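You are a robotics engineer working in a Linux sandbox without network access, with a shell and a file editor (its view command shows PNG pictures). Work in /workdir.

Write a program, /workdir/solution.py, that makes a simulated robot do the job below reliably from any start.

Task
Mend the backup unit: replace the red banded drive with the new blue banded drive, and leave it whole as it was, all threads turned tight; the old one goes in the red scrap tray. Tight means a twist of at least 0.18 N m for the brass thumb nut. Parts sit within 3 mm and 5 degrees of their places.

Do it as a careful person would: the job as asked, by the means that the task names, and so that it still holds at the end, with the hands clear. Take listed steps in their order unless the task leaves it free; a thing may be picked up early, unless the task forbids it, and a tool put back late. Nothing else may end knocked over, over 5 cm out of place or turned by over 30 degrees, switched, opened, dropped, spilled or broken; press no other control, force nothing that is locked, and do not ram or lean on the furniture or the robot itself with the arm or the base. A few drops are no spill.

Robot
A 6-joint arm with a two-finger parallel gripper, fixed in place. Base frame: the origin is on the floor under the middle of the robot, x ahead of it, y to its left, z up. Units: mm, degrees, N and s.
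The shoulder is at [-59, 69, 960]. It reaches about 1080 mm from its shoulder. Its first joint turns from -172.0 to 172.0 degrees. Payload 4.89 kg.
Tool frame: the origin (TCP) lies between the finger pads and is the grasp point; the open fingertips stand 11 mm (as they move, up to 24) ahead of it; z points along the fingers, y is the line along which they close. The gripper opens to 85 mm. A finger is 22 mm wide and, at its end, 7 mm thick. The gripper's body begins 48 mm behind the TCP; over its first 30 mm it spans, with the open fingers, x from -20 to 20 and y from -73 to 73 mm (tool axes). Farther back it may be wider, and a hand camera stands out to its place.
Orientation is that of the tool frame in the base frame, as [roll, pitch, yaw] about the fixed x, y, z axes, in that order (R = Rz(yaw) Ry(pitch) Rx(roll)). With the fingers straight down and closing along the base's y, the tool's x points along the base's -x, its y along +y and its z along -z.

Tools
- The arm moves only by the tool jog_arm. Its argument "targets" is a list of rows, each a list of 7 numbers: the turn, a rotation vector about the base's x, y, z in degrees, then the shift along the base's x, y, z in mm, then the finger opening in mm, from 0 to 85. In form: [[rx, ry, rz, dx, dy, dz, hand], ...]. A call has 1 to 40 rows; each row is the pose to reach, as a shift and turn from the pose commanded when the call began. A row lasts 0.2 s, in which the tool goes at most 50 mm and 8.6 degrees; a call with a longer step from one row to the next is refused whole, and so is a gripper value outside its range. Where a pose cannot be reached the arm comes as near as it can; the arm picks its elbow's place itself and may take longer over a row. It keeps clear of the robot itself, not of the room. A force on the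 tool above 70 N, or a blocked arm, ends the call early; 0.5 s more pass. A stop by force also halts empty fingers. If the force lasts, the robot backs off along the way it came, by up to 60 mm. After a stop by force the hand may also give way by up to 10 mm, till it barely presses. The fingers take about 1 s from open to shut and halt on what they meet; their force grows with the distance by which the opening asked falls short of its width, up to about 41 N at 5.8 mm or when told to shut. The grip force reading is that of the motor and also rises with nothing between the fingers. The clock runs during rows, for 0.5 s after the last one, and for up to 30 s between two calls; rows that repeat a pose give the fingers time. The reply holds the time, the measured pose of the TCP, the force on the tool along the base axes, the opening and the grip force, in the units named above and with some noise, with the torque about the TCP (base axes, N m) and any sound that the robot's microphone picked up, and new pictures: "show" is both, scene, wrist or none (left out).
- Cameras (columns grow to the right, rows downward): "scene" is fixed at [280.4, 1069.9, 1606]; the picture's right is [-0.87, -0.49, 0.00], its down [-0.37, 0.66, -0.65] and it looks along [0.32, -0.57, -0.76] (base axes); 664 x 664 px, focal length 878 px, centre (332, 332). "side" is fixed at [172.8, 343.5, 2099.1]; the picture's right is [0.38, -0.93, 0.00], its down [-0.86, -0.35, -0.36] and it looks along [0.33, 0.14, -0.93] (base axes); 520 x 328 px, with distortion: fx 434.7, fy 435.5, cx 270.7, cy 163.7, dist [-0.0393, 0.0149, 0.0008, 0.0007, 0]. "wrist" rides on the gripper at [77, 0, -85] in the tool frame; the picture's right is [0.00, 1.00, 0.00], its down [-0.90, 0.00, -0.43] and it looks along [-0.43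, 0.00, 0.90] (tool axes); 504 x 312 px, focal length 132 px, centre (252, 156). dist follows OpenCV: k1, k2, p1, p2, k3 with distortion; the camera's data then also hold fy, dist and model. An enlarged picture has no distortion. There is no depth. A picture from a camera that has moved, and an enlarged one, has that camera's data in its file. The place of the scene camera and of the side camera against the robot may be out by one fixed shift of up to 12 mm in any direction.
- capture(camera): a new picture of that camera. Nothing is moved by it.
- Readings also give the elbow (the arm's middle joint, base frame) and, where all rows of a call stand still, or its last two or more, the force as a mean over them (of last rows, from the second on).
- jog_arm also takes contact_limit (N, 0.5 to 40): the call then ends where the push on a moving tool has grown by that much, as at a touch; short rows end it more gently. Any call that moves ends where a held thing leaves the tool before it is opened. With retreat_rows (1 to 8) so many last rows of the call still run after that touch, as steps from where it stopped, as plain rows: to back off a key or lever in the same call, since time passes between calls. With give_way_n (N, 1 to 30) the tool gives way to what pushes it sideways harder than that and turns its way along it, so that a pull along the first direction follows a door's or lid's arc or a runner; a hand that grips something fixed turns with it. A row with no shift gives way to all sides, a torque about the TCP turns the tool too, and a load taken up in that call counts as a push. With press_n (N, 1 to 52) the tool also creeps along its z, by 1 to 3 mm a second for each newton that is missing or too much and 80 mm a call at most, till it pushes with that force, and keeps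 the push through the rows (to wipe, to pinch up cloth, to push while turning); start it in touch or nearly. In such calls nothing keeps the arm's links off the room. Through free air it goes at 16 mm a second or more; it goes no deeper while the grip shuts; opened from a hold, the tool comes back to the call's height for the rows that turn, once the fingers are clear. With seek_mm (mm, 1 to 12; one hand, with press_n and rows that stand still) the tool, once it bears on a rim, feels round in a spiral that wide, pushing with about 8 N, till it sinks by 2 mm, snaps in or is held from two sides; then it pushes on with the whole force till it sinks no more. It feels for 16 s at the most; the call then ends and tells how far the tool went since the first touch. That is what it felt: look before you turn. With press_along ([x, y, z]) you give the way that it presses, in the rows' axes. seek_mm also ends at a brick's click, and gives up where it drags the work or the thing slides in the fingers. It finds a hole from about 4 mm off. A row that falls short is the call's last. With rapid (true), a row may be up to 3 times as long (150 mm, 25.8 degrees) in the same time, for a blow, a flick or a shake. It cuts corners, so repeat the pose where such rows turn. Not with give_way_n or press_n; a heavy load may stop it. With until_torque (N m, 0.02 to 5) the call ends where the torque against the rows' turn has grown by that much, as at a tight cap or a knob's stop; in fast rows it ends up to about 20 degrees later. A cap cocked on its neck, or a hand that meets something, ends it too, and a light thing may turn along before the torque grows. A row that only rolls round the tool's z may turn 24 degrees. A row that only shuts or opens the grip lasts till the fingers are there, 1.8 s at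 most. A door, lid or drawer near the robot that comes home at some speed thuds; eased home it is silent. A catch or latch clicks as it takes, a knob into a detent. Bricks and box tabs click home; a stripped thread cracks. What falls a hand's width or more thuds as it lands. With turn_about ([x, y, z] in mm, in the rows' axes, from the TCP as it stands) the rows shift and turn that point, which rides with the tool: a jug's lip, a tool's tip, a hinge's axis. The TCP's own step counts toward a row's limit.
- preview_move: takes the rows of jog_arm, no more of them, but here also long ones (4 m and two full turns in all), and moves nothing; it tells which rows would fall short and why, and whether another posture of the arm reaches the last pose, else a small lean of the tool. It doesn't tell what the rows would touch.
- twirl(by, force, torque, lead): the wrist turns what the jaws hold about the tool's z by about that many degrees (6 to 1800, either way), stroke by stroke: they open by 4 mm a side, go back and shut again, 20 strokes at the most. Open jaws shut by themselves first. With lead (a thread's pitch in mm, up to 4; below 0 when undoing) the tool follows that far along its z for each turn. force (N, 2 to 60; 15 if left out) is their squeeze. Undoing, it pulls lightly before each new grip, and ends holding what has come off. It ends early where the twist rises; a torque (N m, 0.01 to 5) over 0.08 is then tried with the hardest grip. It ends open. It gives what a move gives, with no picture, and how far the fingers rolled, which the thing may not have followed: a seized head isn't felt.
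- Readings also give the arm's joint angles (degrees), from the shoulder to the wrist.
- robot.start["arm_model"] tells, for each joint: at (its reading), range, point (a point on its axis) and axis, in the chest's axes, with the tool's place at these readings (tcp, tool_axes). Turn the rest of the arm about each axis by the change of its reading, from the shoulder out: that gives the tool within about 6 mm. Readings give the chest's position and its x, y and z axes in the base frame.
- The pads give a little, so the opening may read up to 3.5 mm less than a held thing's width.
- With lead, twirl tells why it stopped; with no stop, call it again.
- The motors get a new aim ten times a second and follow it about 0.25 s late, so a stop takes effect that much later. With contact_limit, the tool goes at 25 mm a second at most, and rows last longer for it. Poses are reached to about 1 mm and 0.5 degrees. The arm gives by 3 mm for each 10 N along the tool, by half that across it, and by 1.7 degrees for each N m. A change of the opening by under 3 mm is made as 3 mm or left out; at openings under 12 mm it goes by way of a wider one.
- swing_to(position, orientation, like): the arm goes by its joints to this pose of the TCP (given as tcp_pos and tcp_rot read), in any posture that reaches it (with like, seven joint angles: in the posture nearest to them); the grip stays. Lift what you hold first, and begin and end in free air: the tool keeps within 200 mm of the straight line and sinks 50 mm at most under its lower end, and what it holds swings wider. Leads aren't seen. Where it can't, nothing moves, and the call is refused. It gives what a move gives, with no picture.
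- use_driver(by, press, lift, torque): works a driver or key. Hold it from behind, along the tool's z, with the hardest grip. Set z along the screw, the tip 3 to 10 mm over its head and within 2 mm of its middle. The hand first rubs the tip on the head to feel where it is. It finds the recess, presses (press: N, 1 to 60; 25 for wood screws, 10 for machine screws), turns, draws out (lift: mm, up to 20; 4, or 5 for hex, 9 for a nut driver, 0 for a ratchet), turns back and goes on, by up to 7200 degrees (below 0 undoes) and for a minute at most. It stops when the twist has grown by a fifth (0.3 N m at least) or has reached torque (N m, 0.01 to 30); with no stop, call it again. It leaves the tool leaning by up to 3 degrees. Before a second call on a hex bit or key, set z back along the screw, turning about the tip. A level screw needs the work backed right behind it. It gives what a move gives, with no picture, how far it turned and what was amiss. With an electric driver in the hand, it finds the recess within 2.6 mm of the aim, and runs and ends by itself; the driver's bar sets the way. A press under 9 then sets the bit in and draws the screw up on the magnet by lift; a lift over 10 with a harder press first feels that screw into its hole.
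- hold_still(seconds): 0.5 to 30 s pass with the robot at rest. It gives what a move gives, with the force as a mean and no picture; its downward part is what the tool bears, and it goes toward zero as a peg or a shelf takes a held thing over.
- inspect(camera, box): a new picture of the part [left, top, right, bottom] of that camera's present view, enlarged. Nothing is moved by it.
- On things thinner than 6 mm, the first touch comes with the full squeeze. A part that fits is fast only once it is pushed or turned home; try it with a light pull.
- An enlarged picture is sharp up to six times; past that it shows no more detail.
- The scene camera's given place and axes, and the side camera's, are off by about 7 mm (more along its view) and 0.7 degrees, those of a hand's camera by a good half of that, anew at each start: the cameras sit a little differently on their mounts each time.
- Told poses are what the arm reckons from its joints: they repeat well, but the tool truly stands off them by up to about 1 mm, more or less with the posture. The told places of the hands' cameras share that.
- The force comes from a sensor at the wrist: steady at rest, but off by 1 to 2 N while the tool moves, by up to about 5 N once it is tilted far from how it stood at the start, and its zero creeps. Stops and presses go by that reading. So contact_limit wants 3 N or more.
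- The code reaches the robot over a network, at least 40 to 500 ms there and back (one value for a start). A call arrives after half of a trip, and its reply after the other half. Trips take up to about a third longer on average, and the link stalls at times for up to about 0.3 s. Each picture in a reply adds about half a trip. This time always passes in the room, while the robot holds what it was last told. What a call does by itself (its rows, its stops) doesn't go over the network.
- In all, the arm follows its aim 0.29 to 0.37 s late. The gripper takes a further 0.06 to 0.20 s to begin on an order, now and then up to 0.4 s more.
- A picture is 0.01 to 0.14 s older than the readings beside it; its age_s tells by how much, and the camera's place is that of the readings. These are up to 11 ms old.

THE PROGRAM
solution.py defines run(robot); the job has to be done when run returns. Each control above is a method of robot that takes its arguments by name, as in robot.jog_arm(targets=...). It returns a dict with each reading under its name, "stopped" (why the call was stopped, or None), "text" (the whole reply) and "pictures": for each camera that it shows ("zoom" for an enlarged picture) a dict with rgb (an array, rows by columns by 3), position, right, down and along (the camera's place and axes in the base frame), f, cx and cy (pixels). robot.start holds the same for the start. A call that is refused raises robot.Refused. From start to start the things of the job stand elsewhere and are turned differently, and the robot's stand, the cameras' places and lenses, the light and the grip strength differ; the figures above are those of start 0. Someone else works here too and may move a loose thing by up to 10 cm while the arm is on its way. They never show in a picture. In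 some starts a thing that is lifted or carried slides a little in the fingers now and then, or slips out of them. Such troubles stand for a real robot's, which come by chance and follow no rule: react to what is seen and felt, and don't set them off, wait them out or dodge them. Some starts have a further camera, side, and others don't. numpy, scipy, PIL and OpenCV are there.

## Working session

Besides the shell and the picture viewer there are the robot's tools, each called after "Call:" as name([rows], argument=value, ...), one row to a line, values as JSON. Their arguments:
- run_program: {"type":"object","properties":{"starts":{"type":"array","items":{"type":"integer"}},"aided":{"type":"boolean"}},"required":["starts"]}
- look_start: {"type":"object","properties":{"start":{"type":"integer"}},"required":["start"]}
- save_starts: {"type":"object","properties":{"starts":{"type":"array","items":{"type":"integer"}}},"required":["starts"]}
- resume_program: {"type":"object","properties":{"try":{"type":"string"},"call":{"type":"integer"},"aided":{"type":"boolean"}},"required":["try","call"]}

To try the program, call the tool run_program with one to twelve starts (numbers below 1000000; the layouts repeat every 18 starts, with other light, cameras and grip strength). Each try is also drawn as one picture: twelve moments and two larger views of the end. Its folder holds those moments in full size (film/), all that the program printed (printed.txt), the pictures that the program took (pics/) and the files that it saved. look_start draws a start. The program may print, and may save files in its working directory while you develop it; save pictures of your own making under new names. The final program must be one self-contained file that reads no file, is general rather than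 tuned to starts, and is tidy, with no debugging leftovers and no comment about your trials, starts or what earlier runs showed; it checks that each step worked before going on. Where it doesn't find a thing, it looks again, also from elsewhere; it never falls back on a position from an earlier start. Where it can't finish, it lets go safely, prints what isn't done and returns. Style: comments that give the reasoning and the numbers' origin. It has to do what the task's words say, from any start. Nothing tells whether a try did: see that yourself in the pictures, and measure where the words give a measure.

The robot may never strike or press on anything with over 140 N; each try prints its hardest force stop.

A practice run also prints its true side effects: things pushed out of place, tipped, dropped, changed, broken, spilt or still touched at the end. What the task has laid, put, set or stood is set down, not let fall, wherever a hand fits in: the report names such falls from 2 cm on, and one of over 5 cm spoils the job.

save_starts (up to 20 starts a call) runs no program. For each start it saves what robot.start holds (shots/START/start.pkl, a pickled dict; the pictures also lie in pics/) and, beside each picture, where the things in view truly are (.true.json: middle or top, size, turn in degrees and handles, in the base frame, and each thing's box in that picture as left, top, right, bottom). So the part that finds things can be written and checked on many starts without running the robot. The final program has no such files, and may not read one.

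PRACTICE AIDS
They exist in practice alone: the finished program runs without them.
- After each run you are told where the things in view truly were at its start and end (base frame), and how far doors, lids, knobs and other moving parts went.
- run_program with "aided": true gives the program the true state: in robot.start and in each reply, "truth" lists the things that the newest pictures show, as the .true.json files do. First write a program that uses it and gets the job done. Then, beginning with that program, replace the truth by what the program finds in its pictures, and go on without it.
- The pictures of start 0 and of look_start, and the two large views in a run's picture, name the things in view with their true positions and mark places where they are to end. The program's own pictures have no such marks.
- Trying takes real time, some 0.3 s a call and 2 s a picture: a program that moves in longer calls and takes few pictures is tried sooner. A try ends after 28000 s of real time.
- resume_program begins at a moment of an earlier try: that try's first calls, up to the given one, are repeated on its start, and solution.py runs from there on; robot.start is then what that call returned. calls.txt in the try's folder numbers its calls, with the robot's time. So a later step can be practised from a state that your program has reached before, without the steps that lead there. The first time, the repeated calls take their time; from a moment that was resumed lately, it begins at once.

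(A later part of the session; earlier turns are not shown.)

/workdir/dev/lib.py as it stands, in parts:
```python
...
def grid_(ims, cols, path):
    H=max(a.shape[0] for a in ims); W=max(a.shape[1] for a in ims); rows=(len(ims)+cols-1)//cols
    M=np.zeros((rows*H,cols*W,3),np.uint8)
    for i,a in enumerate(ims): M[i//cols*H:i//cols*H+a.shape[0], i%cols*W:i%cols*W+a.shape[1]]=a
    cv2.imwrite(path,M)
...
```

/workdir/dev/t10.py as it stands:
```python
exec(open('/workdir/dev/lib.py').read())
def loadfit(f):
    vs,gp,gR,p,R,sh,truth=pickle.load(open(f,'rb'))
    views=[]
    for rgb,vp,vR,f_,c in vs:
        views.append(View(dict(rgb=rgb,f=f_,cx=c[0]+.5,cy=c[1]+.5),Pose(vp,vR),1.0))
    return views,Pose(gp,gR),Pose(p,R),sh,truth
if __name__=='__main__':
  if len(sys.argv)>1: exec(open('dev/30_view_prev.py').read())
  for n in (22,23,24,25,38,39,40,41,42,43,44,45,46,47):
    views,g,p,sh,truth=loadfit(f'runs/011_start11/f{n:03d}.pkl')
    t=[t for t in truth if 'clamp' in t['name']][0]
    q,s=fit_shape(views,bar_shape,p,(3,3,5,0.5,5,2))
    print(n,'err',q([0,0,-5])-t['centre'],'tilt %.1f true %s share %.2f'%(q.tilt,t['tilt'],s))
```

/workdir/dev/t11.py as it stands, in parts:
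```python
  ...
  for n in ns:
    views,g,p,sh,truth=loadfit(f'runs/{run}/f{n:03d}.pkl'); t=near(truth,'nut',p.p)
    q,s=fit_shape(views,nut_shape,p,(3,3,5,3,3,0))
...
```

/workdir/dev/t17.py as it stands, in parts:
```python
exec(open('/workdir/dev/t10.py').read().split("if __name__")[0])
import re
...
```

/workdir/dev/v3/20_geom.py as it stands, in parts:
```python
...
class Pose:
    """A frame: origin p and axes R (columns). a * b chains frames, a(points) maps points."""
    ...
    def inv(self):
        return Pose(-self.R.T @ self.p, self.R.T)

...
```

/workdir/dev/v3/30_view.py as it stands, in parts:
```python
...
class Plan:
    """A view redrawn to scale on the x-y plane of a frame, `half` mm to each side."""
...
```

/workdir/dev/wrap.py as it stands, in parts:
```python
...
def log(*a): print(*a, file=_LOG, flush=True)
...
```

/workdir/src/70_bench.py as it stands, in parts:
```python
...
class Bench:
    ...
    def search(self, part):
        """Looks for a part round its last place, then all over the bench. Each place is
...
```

```bash
cd /workdir && sed -n '628,668p;1137,1168p;1297,1345p' runs/023_start16/log.txt | sed 's/  */ /g' | cut -c1-125 | grep -v "fit[0-9]\|confirm"
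```

```text
 < nut_height 5.96
 #506 t864.5 [611.6 712.3 910. ] [-179.9, 19.6, -127.3] F [ 0.3 0.1 -0.8] Mz 0.03 w 38.5 
 #507 t865.6 [611.7 711.4 908.7] [179.9, 20.3, -127.9] F [ 0.6 0.5 -0.8] Mz 0.02 w 38.5 
 #508 t866.6 [612. 711.4 909.8] [179.9, 20.3, -127.9] F [ 0.3 0.4 -0.7] Mz 0.02 w 38.5 
 #509 t867.7 [611.8 712.5 909.8] [-179.9, 19.6, -127.8] F [ 0.2 0.1 -0.8] Mz 0.02 w 38.5 
> run_down []
 #510 t870.6 [618.1 712.7 909. ] [180.0, 19.6, -49.6] F [ 0.8 1.7 -1.5] Mz 0.12 w 38.5 
 #511 t876.2 [610.4 718.5 909. ] [180.0, 20.0, 153.9] F [ 0.4 -2.5 1.7] Mz 0.12 w 25.5 stopped in row 20: the torque grew by 
 #512 t879.3 [612.1 711.8 908.8] [-179.9, 20.2, -127.6] F [ 0.3 0.4 -0.7] Mz 0.02 w 38.5 
 #513 t880.4 [611.3 711.5 934.9] [179.8, 19.8, -127.8] F [ 0.1 0.1 -1.1] Mz 0.01 w 38.5 
> nut_height thumb nut [62.0]
 < nut_height 5.65
 #516 t883.4 [611.6 712.8 908.9] [179.8, 19.8, -127.8] F [ 0.3 0.8 -0.7] Mz 0.02 w 38.5 
 #517 t884.5 [611.9 711.7 909.1] [180.0, 20.2, -127.7] F [ 0.3 0.7 -0.5] Mz 0.01 w 38.5 
> run_down []
 #518 t887.4 [618.5 711.7 909.1] [-179.9, 20.2, -49.8] F [ 0.5 2. -0.9] Mz 0.13 w 38.5 
 #519 t892.7 [609. 717.7 908.7] [-180.0, 20.2, 166.4] F [-1. -1.9 0.4] Mz 0.07 w 25.2 stopped in row 19: the torque grew by t
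 #520 t895.6 [610.8 711.7 908.6] [-179.9, 20.3, -127.2] F [ 0.2 0.3 -1. ] Mz 0.02 w 38.5 
 #521 t896.6 [611.9 712.6 935.2] [179.9, 19.8, -127.7] F [ 0.5 0.2 -0.9] Mz 0.03 w 38.5 
> nut_height thumb nut [62.0]
 < nut_height 5.2
 #524 t899.7 [612.5 711.4 908.5] [-179.9, 20.3, -128.1] F [ 0.3 0.4 -0.7] Mz 0.04 w 38.5 
 #525 t900.8 [610.8 711.8 908.3] [179.9, 19.8, -127.7] F [ 0.2 0.1 -0.7] Mz 0.03 w 38.5 
 #526 t901.8 [611.9 712.4 908.3] [179.9, 19.8, -127.7] F [ 0. 0.4 -0.6] Mz 0.01 w 38.5 
 #527 t902.9 [611.7 712.5 909.4] [-179.9, 20.3, -127.6] F [ 0.2 0.2 -0.7] Mz 0.02 w 38.5 
> run_down []
 #528 t905.8 [618.3 711.7 909.4] [-179.7, 20.0, -49.9] F [ 0.3 1.7 -1.1] Mz 0.11 w 38.5 
 #529 t911.4 [609.7 718.9 908.9] [-180.0, 20.3, 153.9] F [-0.3 -0.4 2.3] Mz 0.08 w 25.5 stopped in row 20: the torque grew by
 #530 t914.9 [611. 711.9 909.3] [-179.9, 20.4, -127.6] F [ 0.6 0.6 -0.6] Mz 0.02 w 38.5 
 #531 t915.9 [611.8 712.5 934.2] [179.8, 20.0, -127.8] F [ 0.2 0.5 -1.1] Mz -0.01 w 38.5 
> nut_height thumb nut [62.0]
 < nut_height 4.71
!! Mishap the thumb nut does not go down
 < nut_height 4.12
 #871 t1577.1 [611.2 712.6 908.2] [180.0, 19.7, -127.9] F [ 0.3 0.4 -0.8] Mz 0.04 w 38.5 
 #872 t1578.1 [611.5 711.2 907.1] [179.8, 20.4, -127.5] F [ 0.3 0.5 -1.1] Mz 0.04 w 38.5 
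 #873 t1579.2 [612.7 711.7 907.6] [-179.7, 20.2, -127.9] F [ 0.1 0.9 -0.9] Mz 0.01 w 38.5 
 #874 t1580.3 [611.2 712.3 907.8] [-180.0, 19.7, -127.9] F [ 0.4 0.6 -0.7] Mz 0.02 w 38.5 
> run_down []
 #875 t1583.1 [618.1 713. 907.7] [180.0, 19.7, -49.6] F [ 0.4 1.5 -1.8] Mz 0.11 w 38.5 
 #876 t1588.4 [610.5 718.2 907.4] [179.8, 20.0, 154.1] F [ 0.1 -5. 2.9] Mz 0.15 w 26.0 
 #877 t1594.1 [617.3 712.5 907.1] [180.0, 19.5, -49.5] F [ 0.1 1.8 -1.7] Mz 0.10 w 37.5 
 #878 t1599.3 [610.2 717.9 907.7] [179.7, 20.0, 154.2] F [ 0. -3.7 5.6] Mz 0.11 w 26.0 
 #879 t1605.0 [617.7 712.6 907.5] [179.8, 19.6, -49.8] F [ 0.1 1.9 -1.9] Mz 0.11 w 37.5 
 #880 t1610.5 [610.3 718.1 906.9] [179.9, 20.0, 154.3] F [ 0.3 -3.8 3.8] Mz 0.11 w 25.5 
 #881 t1615.6 [617.7 712.5 906.7] [179.8, 19.8, -49.5] F [ 0.6 1.5 -1.4] Mz 0.13 w 38.5 
 #882 t1620.8 [610.4 718.1 906.2] [179.7, 19.9, 154.2] F [ 1. -4.7 3. ] Mz 0.13 w 25.2 
 #883 t1625.8 [617.6 712.7 906.4] [179.7, 19.9, -49.7] F [ 0.8 2.3 -1.6] Mz 0.16 w 38.5 
 #884 t1630.9 [610.4 718. 905.9] [179.7, 20.0, 153.9] F [ 0.6 -5. 2.7] Mz 0.15 w 25.5 
 #885 t1636.4 [617.6 712.5 906.2] [179.7, 19.6, -49.6] F [ 0.3 2.1 -1.6] Mz 0.13 w 37.5 
 #886 t1641.6 [609.6 718.4 905.7] [179.7, 19.7, 154.0] F [ 0.5 -2.6 3. ] Mz 0.14 w 26.0 
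 #887 t1646.5 [617.1 712.7 905.8] [179.7, 19.6, -49.8] F [ 0.7 1.7 -1.6] Mz 0.13 w 37.5 
 #888 t1651.6 [610.3 718.1 905.2] [179.7, 19.9, 154.2] F [ 0.7 -3.4 3.7] Mz 0.14 w 25.5 
 #889 t1656.7 [617.5 712.3 905.6] [179.7, 19.6, -49.7] F [ 0.2 2. -1.3] Mz 0.12 w 37.5 
 #890 t1661.9 [609.8 718.3 904.8] [179.7, 19.8, 154.1] F [ 0.4 -4.1 3.3] Mz 0.13 w 25.2 
 #891 t1667.0 [617.7 712.2 905.6] [179.7, 19.6, -49.8] F [ 0.5 1.8 -1.2] Mz 0.14 w 38.5 
 #892 t1672.3 [609.9 718.3 904.8] [179.6, 19.8, 154.2] F [ 0.5 -5. 2.9] Mz 0.13 w 25.2 
 #893 t1677.5 [617.7 712.3 904.2] [179.7, 19.7, -49.8] F [ 0.6 2.5 -1.8] Mz 0.15 w 38.5 
 #894 t1683.0 [609.5 718.2 904.4] [179.7, 19.9, 154.3] F [-0.7 -3.1 1.2] Mz 0.13 w 25.5 stopped in row 20: the torque grew by
 #895 t1686.1 [611.5 712.2 904.6] [179.8, 20.1, -127.9] F [-0.1 0.7 -1.1] Mz -0.01 w 37.5 
 #896 t1687.1 [611.5 710.9 934.6] [179.8, 20.0, -128.0] F [-0.2 0.7 -1.3] Mz -0.01 w 37.5 
> nut_height thumb nut [62.0]
 < nut_height 0.01
> tighten thumb nut [62.0]
 #1001 t1884.4 [611.4 712.2 934.7] [-179.8, 19.7, -127.7] F [ 0. 0.5 -1.4] Mz 0.01 w 38.5 
 #1002 t1886.5 [611.6 711.6 903.2] [179.9, 20.4, -127.8] F [-0.2 1. -1. ] Mz 0.00 w 38.5 
 #1003 t1887.5 [611.7 711.7 903.4] [-179.9, 19.7, -127.7] F [-0.1 1. -0.9] Mz 0.00 w 38.5 
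 #1004 t1889.6 [616.2 710.1 903.2] [-179.7, 19.9, -82.5] F [ 0.2 2. -1.3] Mz 0.07 w 38.5 
 #1005 t1891.2 [614.6 710.3 903.4] [-179.8, 19.9, -86.4] F [-3.4 -0.6 -1. ] Mz 0.11 w 26.0 
 #1006 t1892.3 [614.2 710.3 903.4] [-179.8, 19.8, -90.6] F [-3.3 -1.6 -1.8] Mz 0.09 w 26.0 
 #1007 t1893.4 [613.8 710.3 903.1] [-179.7, 19.8, -94.2] F [-2.7 -1.1 -1.7] Mz 0.11 w 26.0 
 #1008 t1894.5 [613.4 710.4 903. ] [-179.7, 19.7, -98.2] F [-2.8 -1.4 -1.6] Mz 0.06 w 26.0 
 #1009 t1895.5 [613. 710.5 903.1] [-179.7, 19.8, -102.4] F [-2.6 -1.5 -1.6] Mz 0.07 w 26.0 
 #1010 t1896.6 [612.6 710.7 903.1] [-179.8, 19.8, -106.3] F [-3.9 -1.2 -1.3] Mz 0.08 w 26.0 
 #1011 t1897.7 [612.3 710.8 903.1] [-179.7, 19.7, -110.4] F [-2.8 -1.6 -1.3] Mz 0.08 w 26.0 
 #1012 t1898.7 [611.9 711. 903.1] [-179.8, 19.8, -114.5] F [-2.3 -2. -1.3] Mz 0.06 w 26.0 
 #1013 t1899.8 [611.7 711.1 903. ] [-179.8, 19.7, -118.4] F [-3. -1.9 -1.3] Mz 0.05 w 26.0 
 #1014 t1900.9 [611.4 711.3 903. ] [-179.8, 19.6, -122.5] F [-3.9 -1.4 -1.3] Mz 0.03 w 26.0 
 #1015 t1901.9 [610.8 711.5 903.3] [-179.8, 19.6, -126.5] F [-3.9 -2.5 -0.7] Mz 0.07 w 26.0 
 #1016 t1903.0 [610.5 711.7 903.3] [-179.8, 19.7, -130.4] F [-2.7 -2.6 -1. ] Mz 0.05 w 26.0 
 #1017 t1904.1 [610.3 712.2 903.2] [-179.8, 19.6, -134.5] F [-3. -2.9 -1.1] Mz 0.04 w 26.0 
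 #1018 t1905.1 [610. 712.5 903.2] [-179.8, 19.6, -138.6] F [-3.7 -2.1 -0.9] Mz 0.03 w 26.0 
 #1019 t1906.3 [610.1 712.8 903.4] [-179.8, 19.7, -142.5] F [-3.4 -2.8 -0.9] Mz 0.06 w 26.0 
 #1020 t1907.4 [609.9 713.2 903.4] [-179.8, 19.6, -146.6] F [-3.4 -2.5 -0.6] Mz 0.03 w 26.0 
 #1021 t1908.4 [609.6 713.3 903.2] [-179.8, 19.6, -150.3] F [-2.9 -3.7 -0.4] Mz 0.05 w 26.0 
 #1022 t1909.5 [609.4 713.7 903.1] [-179.8, 19.6, -154.3] F [-3.4 -2.4 -0.4] Mz 0.05 w 26.0 
 #1023 t1910.6 [609.2 714.3 903. ] [-179.7, 19.7, -158.3] F [-4.3 -2.4 -0.3] Mz 0.06 w 26.0 
 #1024 t1911.6 [609. 714.7 903. ] [-179.7, 19.8, -162.5] F [-3.9 -2.6 0.3] Mz 0.06 w 26.0 
 #1025 t1912.7 [609.1 714.9 903.2] [-179.7, 19.8, -166.2] F [-3.2 -2.5 -0.5] Mz 0.03 w 26.0 
 #1026 t1913.8 [609. 715.3 903.2] [-179.7, 19.7, -170.3] F [-2.8 -3.5 0. ] Mz 0.09 w 26.0 
 #1027 t1914.8 [608.9 716. 903.1] [-179.6, 19.7, -174.5] F [-3.8 -3.8 0.9] Mz 0.08 w 26.0 
 #1028 t1915.9 [608.8 716.4 903.1] [-179.7, 19.8, -178.5] F [-4. -2.9 0.3] Mz 0.07 w 26.0 
 #1029 t1917.4 [610.1 715.9 902.9] [-179.7, 19.8, -178.5] F [-1.6 -1.4 0. ] Mz 0.05 w 37.5 
!! Mishap the thumb nut does not get tight
> clear_hand []
 #1030 t1918.6 [610.1 716.5 902.7] [-179.8, 19.8, -178.5] F [-0.3 0.6 -0.3] Mz 0.05 w 51.5 
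 #1031 t1919.7 [609.5 716. 938.8] [-179.7, 19.8, -178.5] F [-0.8 -1.6 0.2] Mz 0.07 w 51.5 
> tighten thumb nut [62.0]
 #1032 t1922.0 [612. 712. 935.5] [180.0, 20.2, -128.0] F [-0.4 0.6 -1.1] Mz -0.02 w 37.5 
 #1033 t1924.1 [611.3 711.5 902.7] [179.8, 19.8, -127.7] F [-0.1 0.7 -1. ] Mz 0.01 w 37.5 
 #1034 t1925.1 [612.2 711.8 903.7] [179.8, 19.8, -127.7] F [-0.4 0.7 -1. ] Mz -0.02 w 37.5 
 #1035 t1926.2 [611.4 712.5 903.4] [180.0, 20.2, -128.1] F [-0.3 0.4 -1.1] Mz 0.02 w 37.5 
 #1036 t1927.3 [611.8 711.3 903.4] [180.0, 20.2, -127.6] F [-0.2 0.4 -0.7] Mz 0.00 w 37.5 
 #1037 t1929.3 [615.3 710. 903.1] [-179.5, 20.0, -82.5] F [ 0. 1.9 -1.8] Mz 0.05 w 37.5 
 #1038 t1931.0 [614.7 710.1 903.2] [-179.6, 20.0, -86.2] F [-0.6 1.7 -2. ] Mz 0.10 w 26.0 
 #1039 t1932.2 [614.3 710.1 903.2] [-179.6, 20.0, -90.4] F [-3.3 -1.1 -1.9] Mz 0.07 w 26.0 
 #1040 t1933.2 [614. 710.1 903.4] [-179.5, 19.9, -94.4] F [-3.1 -1.3 -1.6] Mz 0.10 w 26.0 
 #1041 t1934.3 [613.7 710.1 903.4] [-179.6, 20.0, -98.2] F [-2.8 -0.9 -1.2] Mz 0.09 w 26.0 
 #1042 t1935.4 [613.1 710.2 903.2] [-179.6, 20.0, -102.3] F [-4.1 -0.5 -1.5] Mz 0.08 w 26.0 
 #1043 t1936.4 [612.7 710.4 903.2] [-179.6, 19.9, -106.3] F [-4.1 -0.4 -1.6] Mz 0.08 w 26.0 
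 #1044 t1937.5 [612.5 710.5 903. ] [-179.6, 20.0, -110.3] F [-4. -1.8 -1.2] Mz 0.07 w 26.0 
 #1045 t1938.6 [612.1 710.7 903. ] [-179.6, 19.9, -114.5] F [-3.1 -1.5 -1.2] Mz 0.08 w 26.0 
```

```bash
cd /workdir && awk '/^> scrap_old_drive/{c++} c>=1' runs/023_start11/log.txt | sed 's/ rv\[[^]]*\]//g; s/  */ /g' | grep -v "^ fit" | cut -c1-200 | awk '/work_in/{w=1} {print}' | head -120 | grep -vE "^ #.*w 0.0 $" | head -90
```

```text
> scrap_old_drive []
> drive_in_tray []
 #215 t406.6 [ 631.8 347.6 1003.6] [179.6, 0.2, 180.0] F [-0.1 -1.1 1.3] Mz 0.00 w 26.0 
 < drive_in_tray 0.0
> take red banded drive []
 < choose w70 goal [565.1 331.5 828.9] yaw 89.9 tilt 45.0 tool 30@90
 #218 t412.2 [564.6 555.6 934.7] [-179.9, 14.9, 90.0] F [-0.5 -1.2 1. ] Mz 0.01 w 85.1 
 #219 t413.6 [565.3 555.9 888.4] [-179.9, 14.8, 90.0] F [ 0.2 -0.9 0.6] Mz -0.01 w 85.1 
 < confirm [565.2 554. 860.1] yaw 89.8 tilt 0.0 TRUE [565.0, 554.0, 810.0] y-90.0 t0 | [565.0, 349.0, 763.0] y-90.0 t0
 #222 t416.7 [565.4 556. 873.6] [179.8, 15.2, 90.0] F [-0.1 -0.3 0.9] Mz 0.01 w 85.1 
 < confirm [565.2 552.7 859.3] yaw 90.0 tilt 0.0 TRUE [565.0, 554.0, 810.0] y-90.0 t0 | [565.0, 349.0, 763.0] y-90.0 t0
 #225 t419.3 [565.2 554.6 868.7] [-179.9, 14.8, 90.0] F [ 0.3 -0.1 0.9] Mz -0.01 w 85.1 
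 #226 t421.1 [564.8 555.7 848. ] [179.8, 15.2, 90.0] F [-0.4 -0.3 0.7] Mz 0.02 w 85.1 
 #227 t423.3 [565.2 555.8 848.2] [179.7, 15.2, 90.0] F [-0.4 -0.4 0.8] Mz 0.03 w 70.0 
> lift red banded drive []
 #228 t427.2 [565.3 555.1 923.8] [179.7, 15.2, 89.9] F [ 0.3 -0.7 -0.8] Mz -0.03 w 70.0 pop
 < in_hand held [ -5.6 0. -10.5] at [565.3 552.5 935.2] yaw 90.0 tilt 0.6 TRUE [565.0, 554.0, 886.0] y-90.0 t0 | [565.0, 349.0, 763.0] y-90.0 t0
> bring red banded drive [0.0]
 < choose w70 goal [565.1 331.5 828.9] yaw 89.9 tilt 45.0 tool 30@90
 #231 t432.7 [449.7 494.2 854. ] [-180.0, 2.2, 90.0] F [ 0.1 -0.5 -0.5] Mz -0.01 w 70.0 
DROP red banded drive at [-96.5 115.2 -30.8] low -127
 #232 t434.0 [449.9 448.8 851.8] [179.5, -7.7, 89.8] F [ 0.5 -1.2 0.8] Mz 0.01 w 82.1 
 #233 t435.6 [449.9 448.8 851.8] [179.6, -7.6, 89.8] F [ 0.6 -1.2 1. ] Mz 0.00 w 82.1 
!! Mishap the red banded drive slipped out of the fingers
> clear_hand []
> scrap_old_drive []
> drive_in_tray []
 < drive_in_tray 0.0
> take red banded drive []
> search red banded drive []
> examine red banded drive []
 ident37 share 0.93 moved [ -1.7 -10.9 -10.3] -> [442.1 408.4 745.3] yaw -6.6 tilt 90.0 (6.4s)
 < examine [442.1 408.4 745.3] yaw -6.6 tilt 90.0 TRUE [444.0, 458.0, 745.0] y-93.0 t90 | [565.0, 349.0, 763.0] y-90.0 t0
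 < choose w70 goal [565.4 298.9 759.7] yaw 90.0 tilt 90.0 tool 0@90
 #251 t466.4 [443.4 428. 933. ] [-179.7, 0.2, 87.6] F [ 0.1 -0.8 1.7] Mz 0.00 w 85.1 
 #252 t467.9 [442.5 428.4 845.1] [-180.0, -0.1, 87.2] F [ 0.2 -1.1 0.6] Mz 0.01 w 85.1 
 < confirm [442. 407.6 744.1] yaw -6.5 tilt 90.0 TRUE [444.0, 458.0, 745.0] y-93.0 t90 | [565.0, 349.0, 763.0] y-90.0 t0
 #255 t472.7 [443.3 428.1 781.9] [180.0, 0.0, 87.7] F [-0.1 -0.6 1.4] Mz -0.01 w 85.1 
 < confirm [442. 407.6 743.9] yaw -6.4 tilt 90.0 TRUE [444.0, 458.0, 745.0] y-93.0 t90 | [565.0, 349.0, 763.0] y-90.0 t0
 #258 t475.4 [442.5 427.4 778.8] [180.0, 0.0, 87.7] F [ 0. -1.2 0.8] Mz 0.01 w 85.1 
 #259 t477.2 [443.4 427.8 756.8] [180.0, 0.0, 87.2] F [ 0.6 -0.4 1.1] Mz 0.00 w 85.1 
 #260 t479.4 [443.4 427.7 757.4] [179.9, -0.1, 87.2] F [ 0.2 -0.7 3.6] Mz -0.01 w 70.0 
> lift red banded drive []
 #261 t483.3 [443.4 427.4 833. ] [179.9, 0.0, 87.2] F [ 0.2 -1.3 -0.2] Mz -0.02 w 70.0 
 < in_hand held [-20.8 0.1 14.6] at [442.5 406.6 818.2] yaw -94.3 tilt 91.5 TRUE [444.0, 458.0, 820.0] y-75.0 t90 | [565.0, 349.0, 763.0] y-90.0 t0
> bring red banded drive [0.0]
 < choose w70 goal [565.4 298.9 759.7] yaw 90.0 tilt 90.0 tool -2@90
 #264 t489.8 [565. 319.7 810.3] [179.9, 1.2, 89.8] F [ 0.3 -1.1 -0.7] Mz 0.00 w 70.0 
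 #265 t491.6 [565.9 320.6 786.1] [179.6, 1.7, 89.8] F [ 0.6 -0.8 -0.4] Mz 0.01 w 70.0 
> touch_down red banded drive []
 #266 t493.7 [566.2 320.9 773.7] [179.6, 1.7, 89.8] F [ 0.8 -0.8 0.6] Mz 0.01 w 70.0 stopped in row 7: the force on the tool 
 < touch_down 0.06
> release red banded drive []
 #267 t494.8 [566. 320.9 773.6] [-180.0, 2.0, 89.8] F [ 0.5 -0.9 0.7] Mz 0.00 w 78.3 
 #268 t496.0 [566.2 321. 814.3] [-180.0, 2.0, 89.8] F [-0.3 -1. -0.1] Mz 0.00 w 78.3 
> drive_in_tray []
 #269 t497.5 [565.9 320.8 932.4] [-180.0, 2.0, 89.8] F [ 0.3 -0.4 0.7] Mz -0.01 w 78.3 
 #270 t500.9 [ 630.6 348.4 1004.1] [-179.9, -0.2, 179.8] F [-0.5 -1.1 0.5] Mz 0.00 w 78.3 
 < drive_in_tray 1.0
> fit_new_drive []
> take blue banded drive []
> search blue banded drive []
 #273 t505.1 [ 579.9 645.1 1002.9] [-179.9, -0.2, 179.8] F [ 0.5 -1.6 0.7] Mz 0.01 w 78.3 
 #276 t508.0 [ 531.4 729.3 1004. ] [179.8, 0.3, -179.7] F [ 0.8 -1.6 0.7] Mz 0.00 w 78.3 
> examine blue banded drive []
 #279 t510.8 [586.4 704.1 933.5] [179.9, 0.0, 179.9] F [-0.1 -1.2 0.8] Mz 0.00 w 78.3 
 #282 t513.5 [625.7 686.6 933.8] [-179.9, -0.3, 179.9] F [ 0.3 -0.9 0.4] Mz 0.01 w 78.3 
 ident43 share 0.88 moved [-0.3 -1.4 -2.8] -> [564.6 723.5 847.7] yaw 90.0 tilt 11.0 (6.3s)
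 < examine [564.6 723.5 847.7] yaw 90.0 tilt 11.0 TRUE [565.0, 586.0, 810.0] y-90.0 t0 | [565.0, 724.0, 800.0] y-90.0 t0
 < choose w70 goal [565.2 553.8 860.7] yaw 89.9 tilt 0.0 tool -3@90
 #285 t524.6 [560.9 726.1 934.2] [172.1, -4.8, 89.6] F [ 0.6 -1.7 0.6] Mz 0.05 w 85.1 
 #286 t526.0 [560.9 725.6 876.2] [172.8, -5.0, 89.6] F [ 0.6 -1.1 0.9] Mz 0.03 w 85.1 
 < confirm [564.4 721.9 847.4] yaw 94.2 tilt 7.8 TRUE [565.0, 724.0, 800.0] y-90.0 t0
 #289 t529.0 [562.4 723.1 860. ] [173.5, -1.5, 93.9] F [-0.5 -0.7 1.3] Mz 0.02 w 85.1 
 < confirm [564.5 721.6 847.9] yaw 94.2 tilt 7.0 TRUE [565.0, 724.0, 800.0] y-90.0 t0
 #292 t531.7 [564. 723.2 858.5] [174.8, -1.9, 93.9] F [-0.4 -1.5 1.1] Mz 0.01 w 85.1 
 #293 t533.4 [565.2 722.6 836. ] [175.3, -1.6, 93.9] F [ 0.1 -0.8 1.8] Mz 0.01 w 85.1 
 #294 t535.6 [564. 722.8 836. ] [175.8, -1.6, 93.9] F [-1.5 -1.3 1.5] Mz -0.01 w 71.3 
> lift blue banded drive []
 #295 t538.0 [565.6 723.1 872.6] [175.3, -1.6, 93.9] F [ 0.5 -1.2 0. ] Mz 0.01 w 71.3 
 < in_hand held [ 0. -0.1 -13.5] at [564.5 722.8 885.8] yaw 93.7 tilt 7.6 TRUE [567.0, 725.0, 837.0] y-89.0 t2
> seat blue banded drive [32.0]
> bring blue banded drive [937.7]
 < choose w70 goal [565.2 553.8 860.7] yaw 89.9 tilt 0.0 tool -4@91
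 #298 t547.0 [564.9 552.4 926.3] [179.8, 4.3, 90.6] F [-0.4 -0.6 -0.2] Mz -0.01 w 71.3 
 #299 t548.0 [564.9 552.4 925.2] [179.8, 4.3, 90.6] F [-0.4 -0.7 -0.5] Mz -0.02 w 71.3 
 < in_hand held [ -0.2 0. -13.3] at [564.9 553.2 938.4] yaw 89.8 tilt 0.2 TRUE [564.0, 551.0, 890.0] y-93.0 t6
 #302 t550.9 [565.8 553.3 914.3] [179.8, 4.3, 90.6] F [ 0.1 -0.5 0. ] Mz -0.01 w 71.3 
 #303 t552.1 [565.4 552.7 914.9] [179.9, 5.0, 90.6] F [ 0. -0.8 -0.2] Mz -0.01 w 71.3 
 #304 t553.2 [565.2 552.6 915.7] [179.8, 4.2, 90.6] F [ 0.1 -0.3 -0.2] Mz 0.01 w 71.3 
```

```bash
cd /workdir && python3 - <<'E'
exec(open('/workdir/dev/lib.py').read())
ims=[cv2.resize(cv2.imread(f'runs/023_start11/{n}.jpg'),None,fx=1.5,fy=1.5) for n in ('f043_0','f043_1','f044_0','f047_0')]
grid_(ims,2,'dev/a.png')
E
grep -E "fit4[4-8] " runs/023_start11/log.txt | cut -c1-150; for f in runs/0{13,15,18,20,23}_*/log.txt; do grep -A14 "^> fit_new_drive" $f | head -30 | grep -E -m1 "ident" | sed 's/.*share/share/; s/moved.*->//; s/  */ /g' | awk '{printf "%s/%s ", $2, $(NF-1)}'; done
```

```text
    fit44 share 0.68 moved [-0.2 -1.6 -0.3] rv[-3.5  1.2  4.3] -> [564.4 721.9 847.4] yaw 94.2 tilt 7.8  (0.2s)
    fit45 share 0.65 moved [ 0.1 -0.3  0.4] rv[0.2 1.2 0.1] -> [564.5 721.6 847.9] yaw 94.2 tilt 7.0  (0.2s)
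    fit46 share 0.63 moved [-0.6 -0.1  1.6] rv[-0.2  1.3 -0.6] -> [ 0.6 -0.1 21.9] yaw 179.4 tilt 6.0  (0.4s)
    fit47 share 0.72 moved [ 0.2  0.1 -0.2] rv[-0.1  0.1 -0.2] -> [-1.4  0.  21.6] yaw 179.2 tilt 0.3  (0.4s)
    fit48 share 0.77 moved [0.1 0.  0. ] rv[0.5 0.9 0.1] -> [-1.3  0.  21.6] yaw 179.3 tilt 1.2  (0.3s)
0.81/4.9 0.84/2.6 0.89/1.4 0.82/0.0 0.86/1.8 0.69/1.7 0.83/9.5 0.85/5.0 0.84/2.7 0.84/5.0 0.85/4.7 0.84/4.6 0.84/1.9 0.80/0.0 0.90/5.0 0.85/2.1 0.79/1.7 0.87/1.8 0.84/5.8 0.88/11.0 0.78/5.1 0.83/0.0 0.68/5.1 0.79/5.4 0.73/0.0 0.80/0.0 0.54/125.1 
```

View /workdir/dev/a.png

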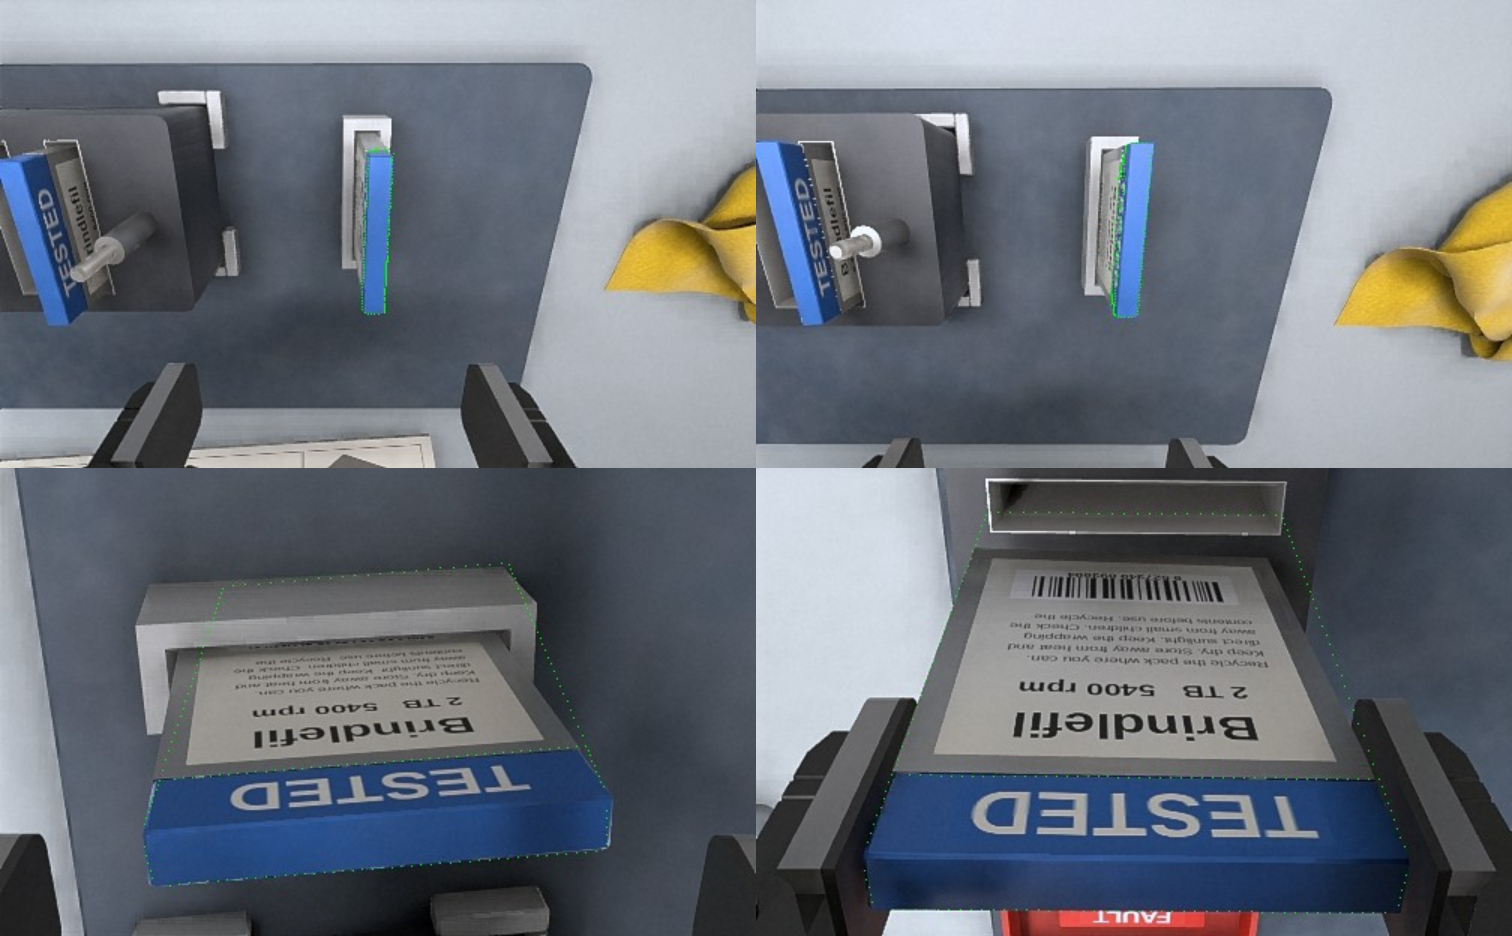

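```bash
cd /workdir && awk '/^> seat blue/{c++} c>=1' runs/023_start11/log.txt | sed 's/ rv\[[^]]*\]//g; s/  */ /g' | grep -v "^ fit" | cut -c1-130 | awk '/^> work_in/{w=1;n=0} /< work_in/{w=0} {if(!w||n++<1)print}' | sed -n '8,62p'
```

```text
 #303 t552.1 [565.4 552.7 914.9] [179.9, 5.0, 90.6] F [ 0. -0.8 -0.2] Mz -0.01 w 71.3 
 #304 t553.2 [565.2 552.6 915.7] [179.8, 4.2, 90.6] F [ 0.1 -0.3 -0.2] Mz 0.01 w 71.3 
> touch_down blue banded drive []
 #305 t554.7 [564.8 552.5 910.4] [179.8, 4.3, 90.6] F [-0.1 -0.5 1.4] Mz 0.00 w 71.3 stopped in row 4: the force on the tool 
 #306 t555.9 [565.4 553.2 910.2] [179.8, 4.2, 90.6] F [-0.2 0. 1.7] Mz 0.01 w 71.3 stopped in row 3: the force on the tool 
 < in_hand held [ -0.3 0. -13.3] at [565.4 553.8 923.5] yaw 89.9 tilt 1.3 TRUE [565.0, 586.0, 810.0] y-90.0 t0 | [564.0, 551.0, 87
 < touch_down 62.78
> work_in blue banded drive []
 < work_in 1.0
> touch_down blue banded drive []
 #339 t588.0 [565.3 554.5 908.7] [179.1, 4.3, 91.0] F [ 0.6 -0.7 0.8] Mz 0.00 w 70.4 stopped in row 3: the force on the tool 
 < in_hand held [ 0.2 -0.1 -13.7] at [564.9 555.8 922.3] yaw 90.3 tilt 1.6 TRUE [565.0, 586.0, 810.0] y-90.0 t0 | [565.0, 553.0, 8
 < touch_down 61.61
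> work_in blue banded drive []
 < work_in 0.0
 #373 t621.5 [564.8 555.4 919.9] [179.1, 4.7, 90.5] F [-0.4 -0.6 -0.4] Mz 0.00 w 70.4 
 < in_hand held [ 1. -0.2 -14.1] at [564.6 557.5 933.8] yaw 89.5 tilt 3.3 TRUE [565.0, 586.0, 810.0] y-90.0 t0 | [565.0, 553.0, 88
 #376 t624.3 [565.2 552.8 915.1] [-179.6, 1.9, 91.1] F [ 0.3 -0.8 -0.3] Mz 0.00 w 70.4 
> touch_down blue banded drive []
 #377 t625.8 [564.7 552.8 909.3] [-179.7, 1.9, 91.1] F [ 0.6 -0.9 1.2] Mz 0.01 w 70.4 stopped in row 5: the force on the tool 
 #378 t627.0 [564.7 552.8 909.3] [-179.8, 1.9, 91.1] F [ 0.4 -1.3 1.4] Mz 0.02 w 70.4 stopped in row 3: the force on the tool 
 < in_hand held [ 0.7 -0.2 -13.9] at [564.5 554. 923.2] yaw 90.1 tilt 0.9 TRUE [565.0, 586.0, 810.0] y-90.0 t0 | [564.0, 552.0, 87
 < touch_down 62.52
> work_in blue banded drive []
 < work_in 0.0
 #412 t659.9 [564.7 554.5 919.3] [-179.6, 1.3, 91.0] F [ 0.5 -1.2 -0.7] Mz -0.01 w 70.4 
 < in_hand held [ 0.7 -0.1 -13.9] at [564.5 555.5 933.1] yaw 90.2 tilt 2.5 TRUE [565.0, 586.0, 810.0] y-90.0 t0 | [564.0, 554.0, 8
 #415 t662.8 [564.9 551.4 914.7] [-178.8, 3.8, 91.0] F [ 0.8 -0.7 0.4] Mz 0.00 w 70.4 
 #416 t663.9 [565.1 552.9 914.4] [-178.8, 3.8, 90.5] F [ 0.9 -0.3 0. ] Mz 0.00 w 70.4 
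 #417 t665.1 [565.7 552. 913.9] [-178.8, 3.8, 91.0] F [ 0.4 -0.3 -0.2] Mz 0.01 w 70.4 
> touch_down blue banded drive []
 #418 t666.6 [566. 551.8 909.7] [-178.8, 3.8, 91.0] F [ 0.9 -0.8 1.5] Mz -0.01 w 70.4 stopped in row 4: the force on the tool 
 #419 t667.8 [565.5 551.6 909.6] [-179.1, 3.7, 91.0] F [ 0.7 -0.2 1.6] Mz -0.01 w 70.4 stopped in row 3: the force on the tool 
 < in_hand held [ 0.5 -0.2 -13.8] at [565.6 553. 923.4] yaw 90.3 tilt 1.3 TRUE [565.0, 586.0, 810.0] y-90.0 t0 | [564.0, 550.0, 87
 < touch_down 62.68
> work_in blue banded drive []
 < work_in 0.0
 #453 t701.1 [564.5 552.9 919.7] [-179.3, 3.4, 90.5] F [ 0.2 -1. -0.9] Mz 0.00 w 70.0 
!! Mishap the blue banded drive does not go into its place
> clear_hand blue banded drive []
> park blue banded drive []
> bring blue banded drive [0.0]
 < choose w70 goal [401.2 536.8 814.9] yaw 89.9 tilt 45.0 tool 40@91
 #454 t706.6 [401.4 545.5 819.3] [-179.2, -40.1, 90.8] F [ 0.9 -1.9 0. ] Mz 0.12 w 70.0 
 #455 t707.6 [400.6 545.4 815.7] [-179.2, -40.1, 90.8] F [ 0.8 -1.7 0.4] Mz 0.11 w 70.0 
> touch_down blue banded drive []
 #456 t709.2 [400.9 545.3 811.2] [-179.3, -40.3, 90.9] F [ 1. -1.9 1.6] Mz 0.10 w 70.0 stopped in row 5: the force on the tool 
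 #457 t710.5 [400.7 545. 810.9] [-179.6, -40.5, 91.1] F [ 0.4 -2.2 1.1] Mz 0.08 w 70.0 stopped in row 3: the force on the tool 
 < in_hand held [ 3.9 -0.9 -15.2] at [400.3 538.2 825.2] yaw 88.8 tilt 35.1 TRUE [400.0, 567.0, 784.0] y-92.0 t36
 < touch_down 10.26
!! Mishap something lies where the blue banded drive is to go
> clear_hand blue banded drive []
> park blue banded drive []
> bring blue banded drive [0.0]
 < choose w70 goal [356.3 790. 814.9] yaw 179.9 tilt 45.0 tool -40@-178
```

```bash
cd /workdir && cat > /tmp/l.py <<'E'
exec(open('/workdir/dev/t10.py').read().split("if __name__")[0])
import re
ims=[]
for run in ('023_start0','023_start3','023_start14','023_start15'):
    L=open(f'runs/{run}/log.txt').read()
    for key in ('> lift red','> lift blue'):
        n=int(re.search(r'fit(\d+) share',L[L.index(key):])[1])
        views,g,p,sh,truth=loadfit(f'runs/{run}/f{n:03d}.pkl'); v=views[0]
        s=np.sign(p.inv()(v.pose.p)[0])
        face=p*Pose([5*s,0,-50],np.array([[0,1,0],[0,0,-1],[-1,0,0]]).T)
        pl=Plan(v,face,56,0.25); im=pl.rgb.clip(0,255).astype(np.uint8)[:,:,::-1].copy()
        g_=pl.rgb.mean(-1); n_=pl.n
        col=g_[:,n_-112:n_-104].mean(1)+g_[:,n_+104:n_+112].mean(1); row=g_[n_-110:n_+100].mean(0)
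        d=np.gradient(gaussian_filter1d(col,2)); e=np.gradient(gaussian_filter1d(row,2))
        z=lambda i:-50-(i-n_)*0.25
        print(run,key,round(sh,2),'top',z(n_-136+np.argmax(d[n_-136:n_-100])),'bottom',z(n_+100+np.argmin(d[n_+100:n_+190])),'y',(np.argmax(e[n_-132:n_-100])-132)*.25,(np.argmin(e[n_+100:n_+132])+100)*.25)
        cv2.rectangle(im,(n_-140,n_-200),(n_+140,n_+200),(0,255,0),1); ims.append(im[:,50:-50])
grid_(ims,4,'dev/a.png')
E
python3 /tmp/l.py
```

```text
023_start0 > lift red 1.0 top -24.75 bottom -97.25 y -26.75 25.0
023_start0 > lift blue 0.73 top -18.5 bottom -97.25 y -30.5 30.5
023_start3 > lift red 0.72 top -19.5 bottom -93.25 y -30.25 30.5
023_start3 > lift blue 0.65 top -19.25 bottom -93.75 y -30.25 30.25
023_start14 > lift red 0.65 top -16.0 bottom -93.25 y -30.5 30.25
023_start14 > lift blue 0.83 top -19.0 bottom -93.0 y -30.25 30.25
023_start15 > lift red 0.74 top -16.0 bottom -93.25 y -30.25 30.25
023_start15 > lift blue 0.79 top -16.75 bottom -97.25 y -30.5 30.0
```

View /workdir/dev/a.png

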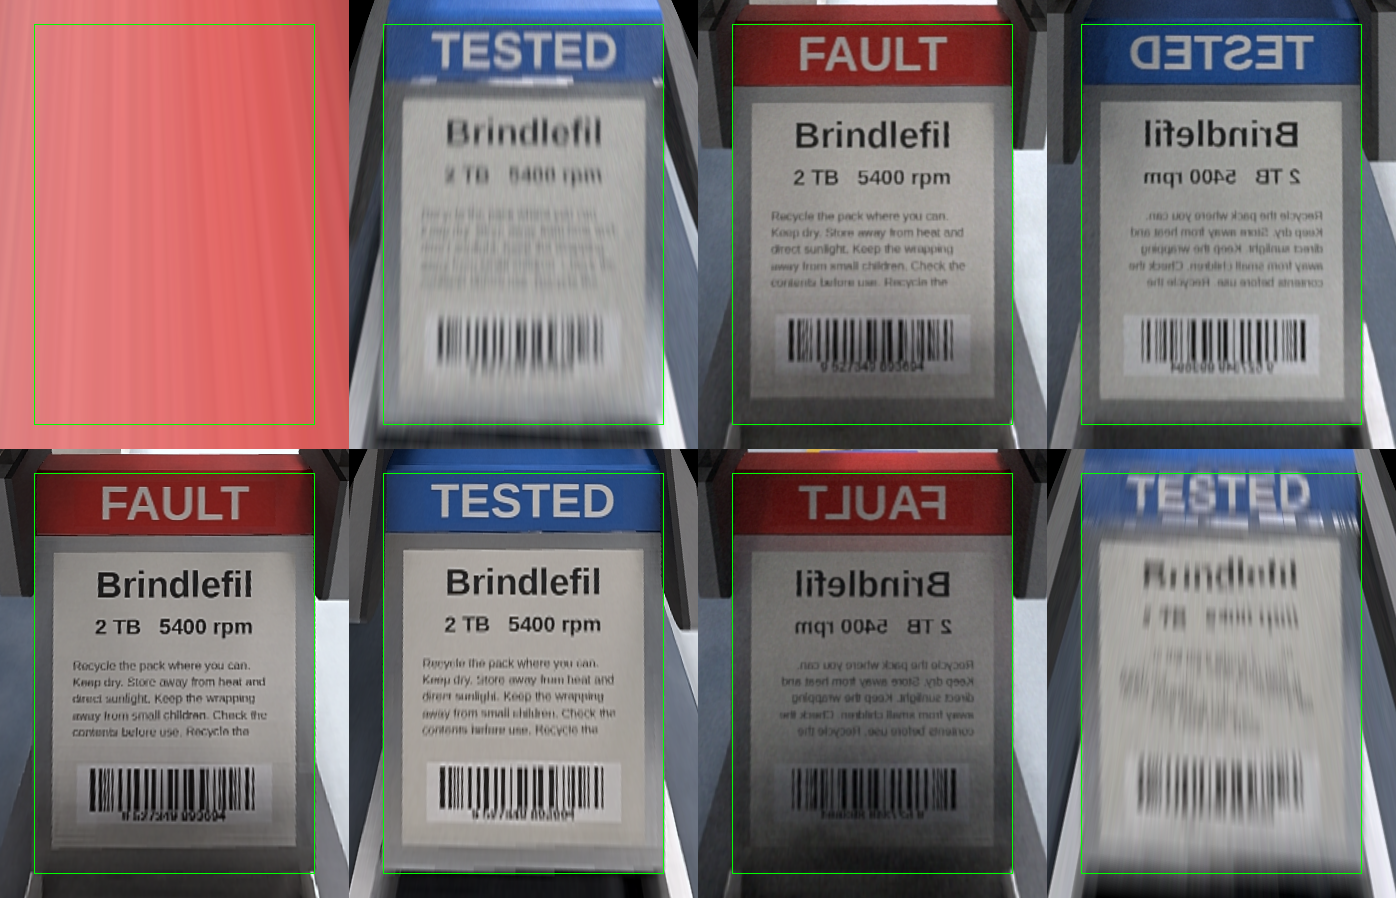

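```bash
cd /workdir && awk '/something lies where the blue/{c++} c>=1' runs/023_start11/log.txt | sed 's/ rv\[[^]]*\]//g; s/  */ /g' | grep -v "^ fit" | cut -c1-210 | grep -vE "^ #.*F \[.{1,17}\] Mz .* w (0.0|85.1|78.3) $" | sed -n '5,52p'
```

```text
 < choose w70 goal [356.3 790. 814.9] yaw 179.9 tilt 45.0 tool -40@-178
 #460 t718.3 [368.8 790.9 820. ] [-178.0, 39.9, -178.0] F [ 0.1 -0.6 -0.3] Mz 0.08 w 70.0 
 #461 t719.3 [368.9 790.6 817.2] [-177.9, 39.8, -177.5] F [ 0.2 -0.6 -0.4] Mz 0.11 w 70.0 
> touch_down blue banded drive []
 #462 t721.6 [369.4 790.8 804.7] [-178.0, 40.0, -177.6] F [ 0.3 -1.6 1.4] Mz 0.17 w 70.0 stopped in row 7: the force on the tool 
 < touch_down -1.05
 #463 t726.0 [344.1 791.1 766.2] [-178.5, 40.8, -178.3] F [ 0.3 -2.9 6.6] Mz -0.07 w 70.0 
> release blue banded drive []
 #464 t728.2 [344. 791.1 766.1] [-178.6, 40.9, -178.4] F [ 0.1 -0.5 1. ] Mz 0.07 w 78.1 
 #465 t729.3 [343.6 790.7 802.1] [-178.2, 39.6, -178.0] F [ 0.6 -0.8 -0.2] Mz 0.09 w 78.1 
> fit_new_drive []
> take blue banded drive []
> search blue banded drive []
> examine blue banded drive []
 ident55 share 0.93 moved [-7.6 -1.1 -5.5] -> [322.8 789.9 749.2] yaw 10.6 tilt 85.6 (5.3s)
 < examine [322.8 789.9 749.2] yaw 10.6 tilt 85.6 TRUE [372.0, 791.0, 745.0] y1.0 t90
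 < choose None
 < choose None
> drag blue banded drive []
!! Mishap the open hand could not get at the blue banded drive
> clear_hand []
> fit_new_drive []
> take blue banded drive []
> search blue banded drive []
> examine blue banded drive []
 ident56 share 0.97 moved [ -7.7 -1.8 -17.3] -> [322.4 790. 745.3] yaw 122.9 tilt 90.0 (5.1s)
 < examine [322.4 790. 745.3] yaw 122.9 tilt 90.0 TRUE [372.0, 791.0, 745.0] y1.0 t90
 < choose w70 goal [565.2 553.8 890.7] yaw 89.9 tilt 0.0 tool -45@-90
 < confirm [322.7 789.8 743.9] yaw 90.8 tilt 90.0 TRUE [372.0, 791.0, 745.0] y1.0 t90
 < confirm [322.5 789.6 743.8] yaw 90.8 tilt 90.0 TRUE [372.0, 791.0, 745.0] y1.0 t90
 #504 t788.6 [336.4 790.4 759.7] [180.0, -45.1, 1.2] F [ 0. -0.5 0.2] Mz 0.08 w 70.0 
> lift blue banded drive []
 #505 t792.5 [336.1 789.9 835.7] [179.9, -45.0, 1.3] F [ 0. -0.4 -0.3] Mz 0.07 w 70.0 
 < in_hand held [-19.6 -0.1 1. ] at [323. 789.7 821. ] yaw -178.6 tilt 74.3 TRUE [372.0, 791.0, 821.0] y46.0 t90
> seat blue banded drive [32.0]
> bring blue banded drive [937.7]
 < choose w70 goal [565.2 553.8 885.7] yaw 89.9 tilt 0.0 tool -29@-90
 #508 t801.9 [558.5 539.5 947.8] [177.7, 30.5, -91.2] F [-20.2 4.1 32.3] Mz -0.15 w 71.3 pop
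!! Mishap the arm did not get where it was sent
> clear_hand blue banded drive []
> park blue banded drive []
> bring blue banded drive [0.0]
 < choose w70 goal [328.2 790. 771.4] yaw 179.9 tilt 75.0 tool 46@0
 #509 t809.0 [347.9 787. 785.4] [-179.1, -46.8, 1.5] F [ 1. -1.6 -0.4] Mz 0.20 w 70.0 
!! Mishap the arm did not get where it was sent
> clear_hand blue banded drive []
> park blue banded drive []
> bring blue banded drive [0.0]
```

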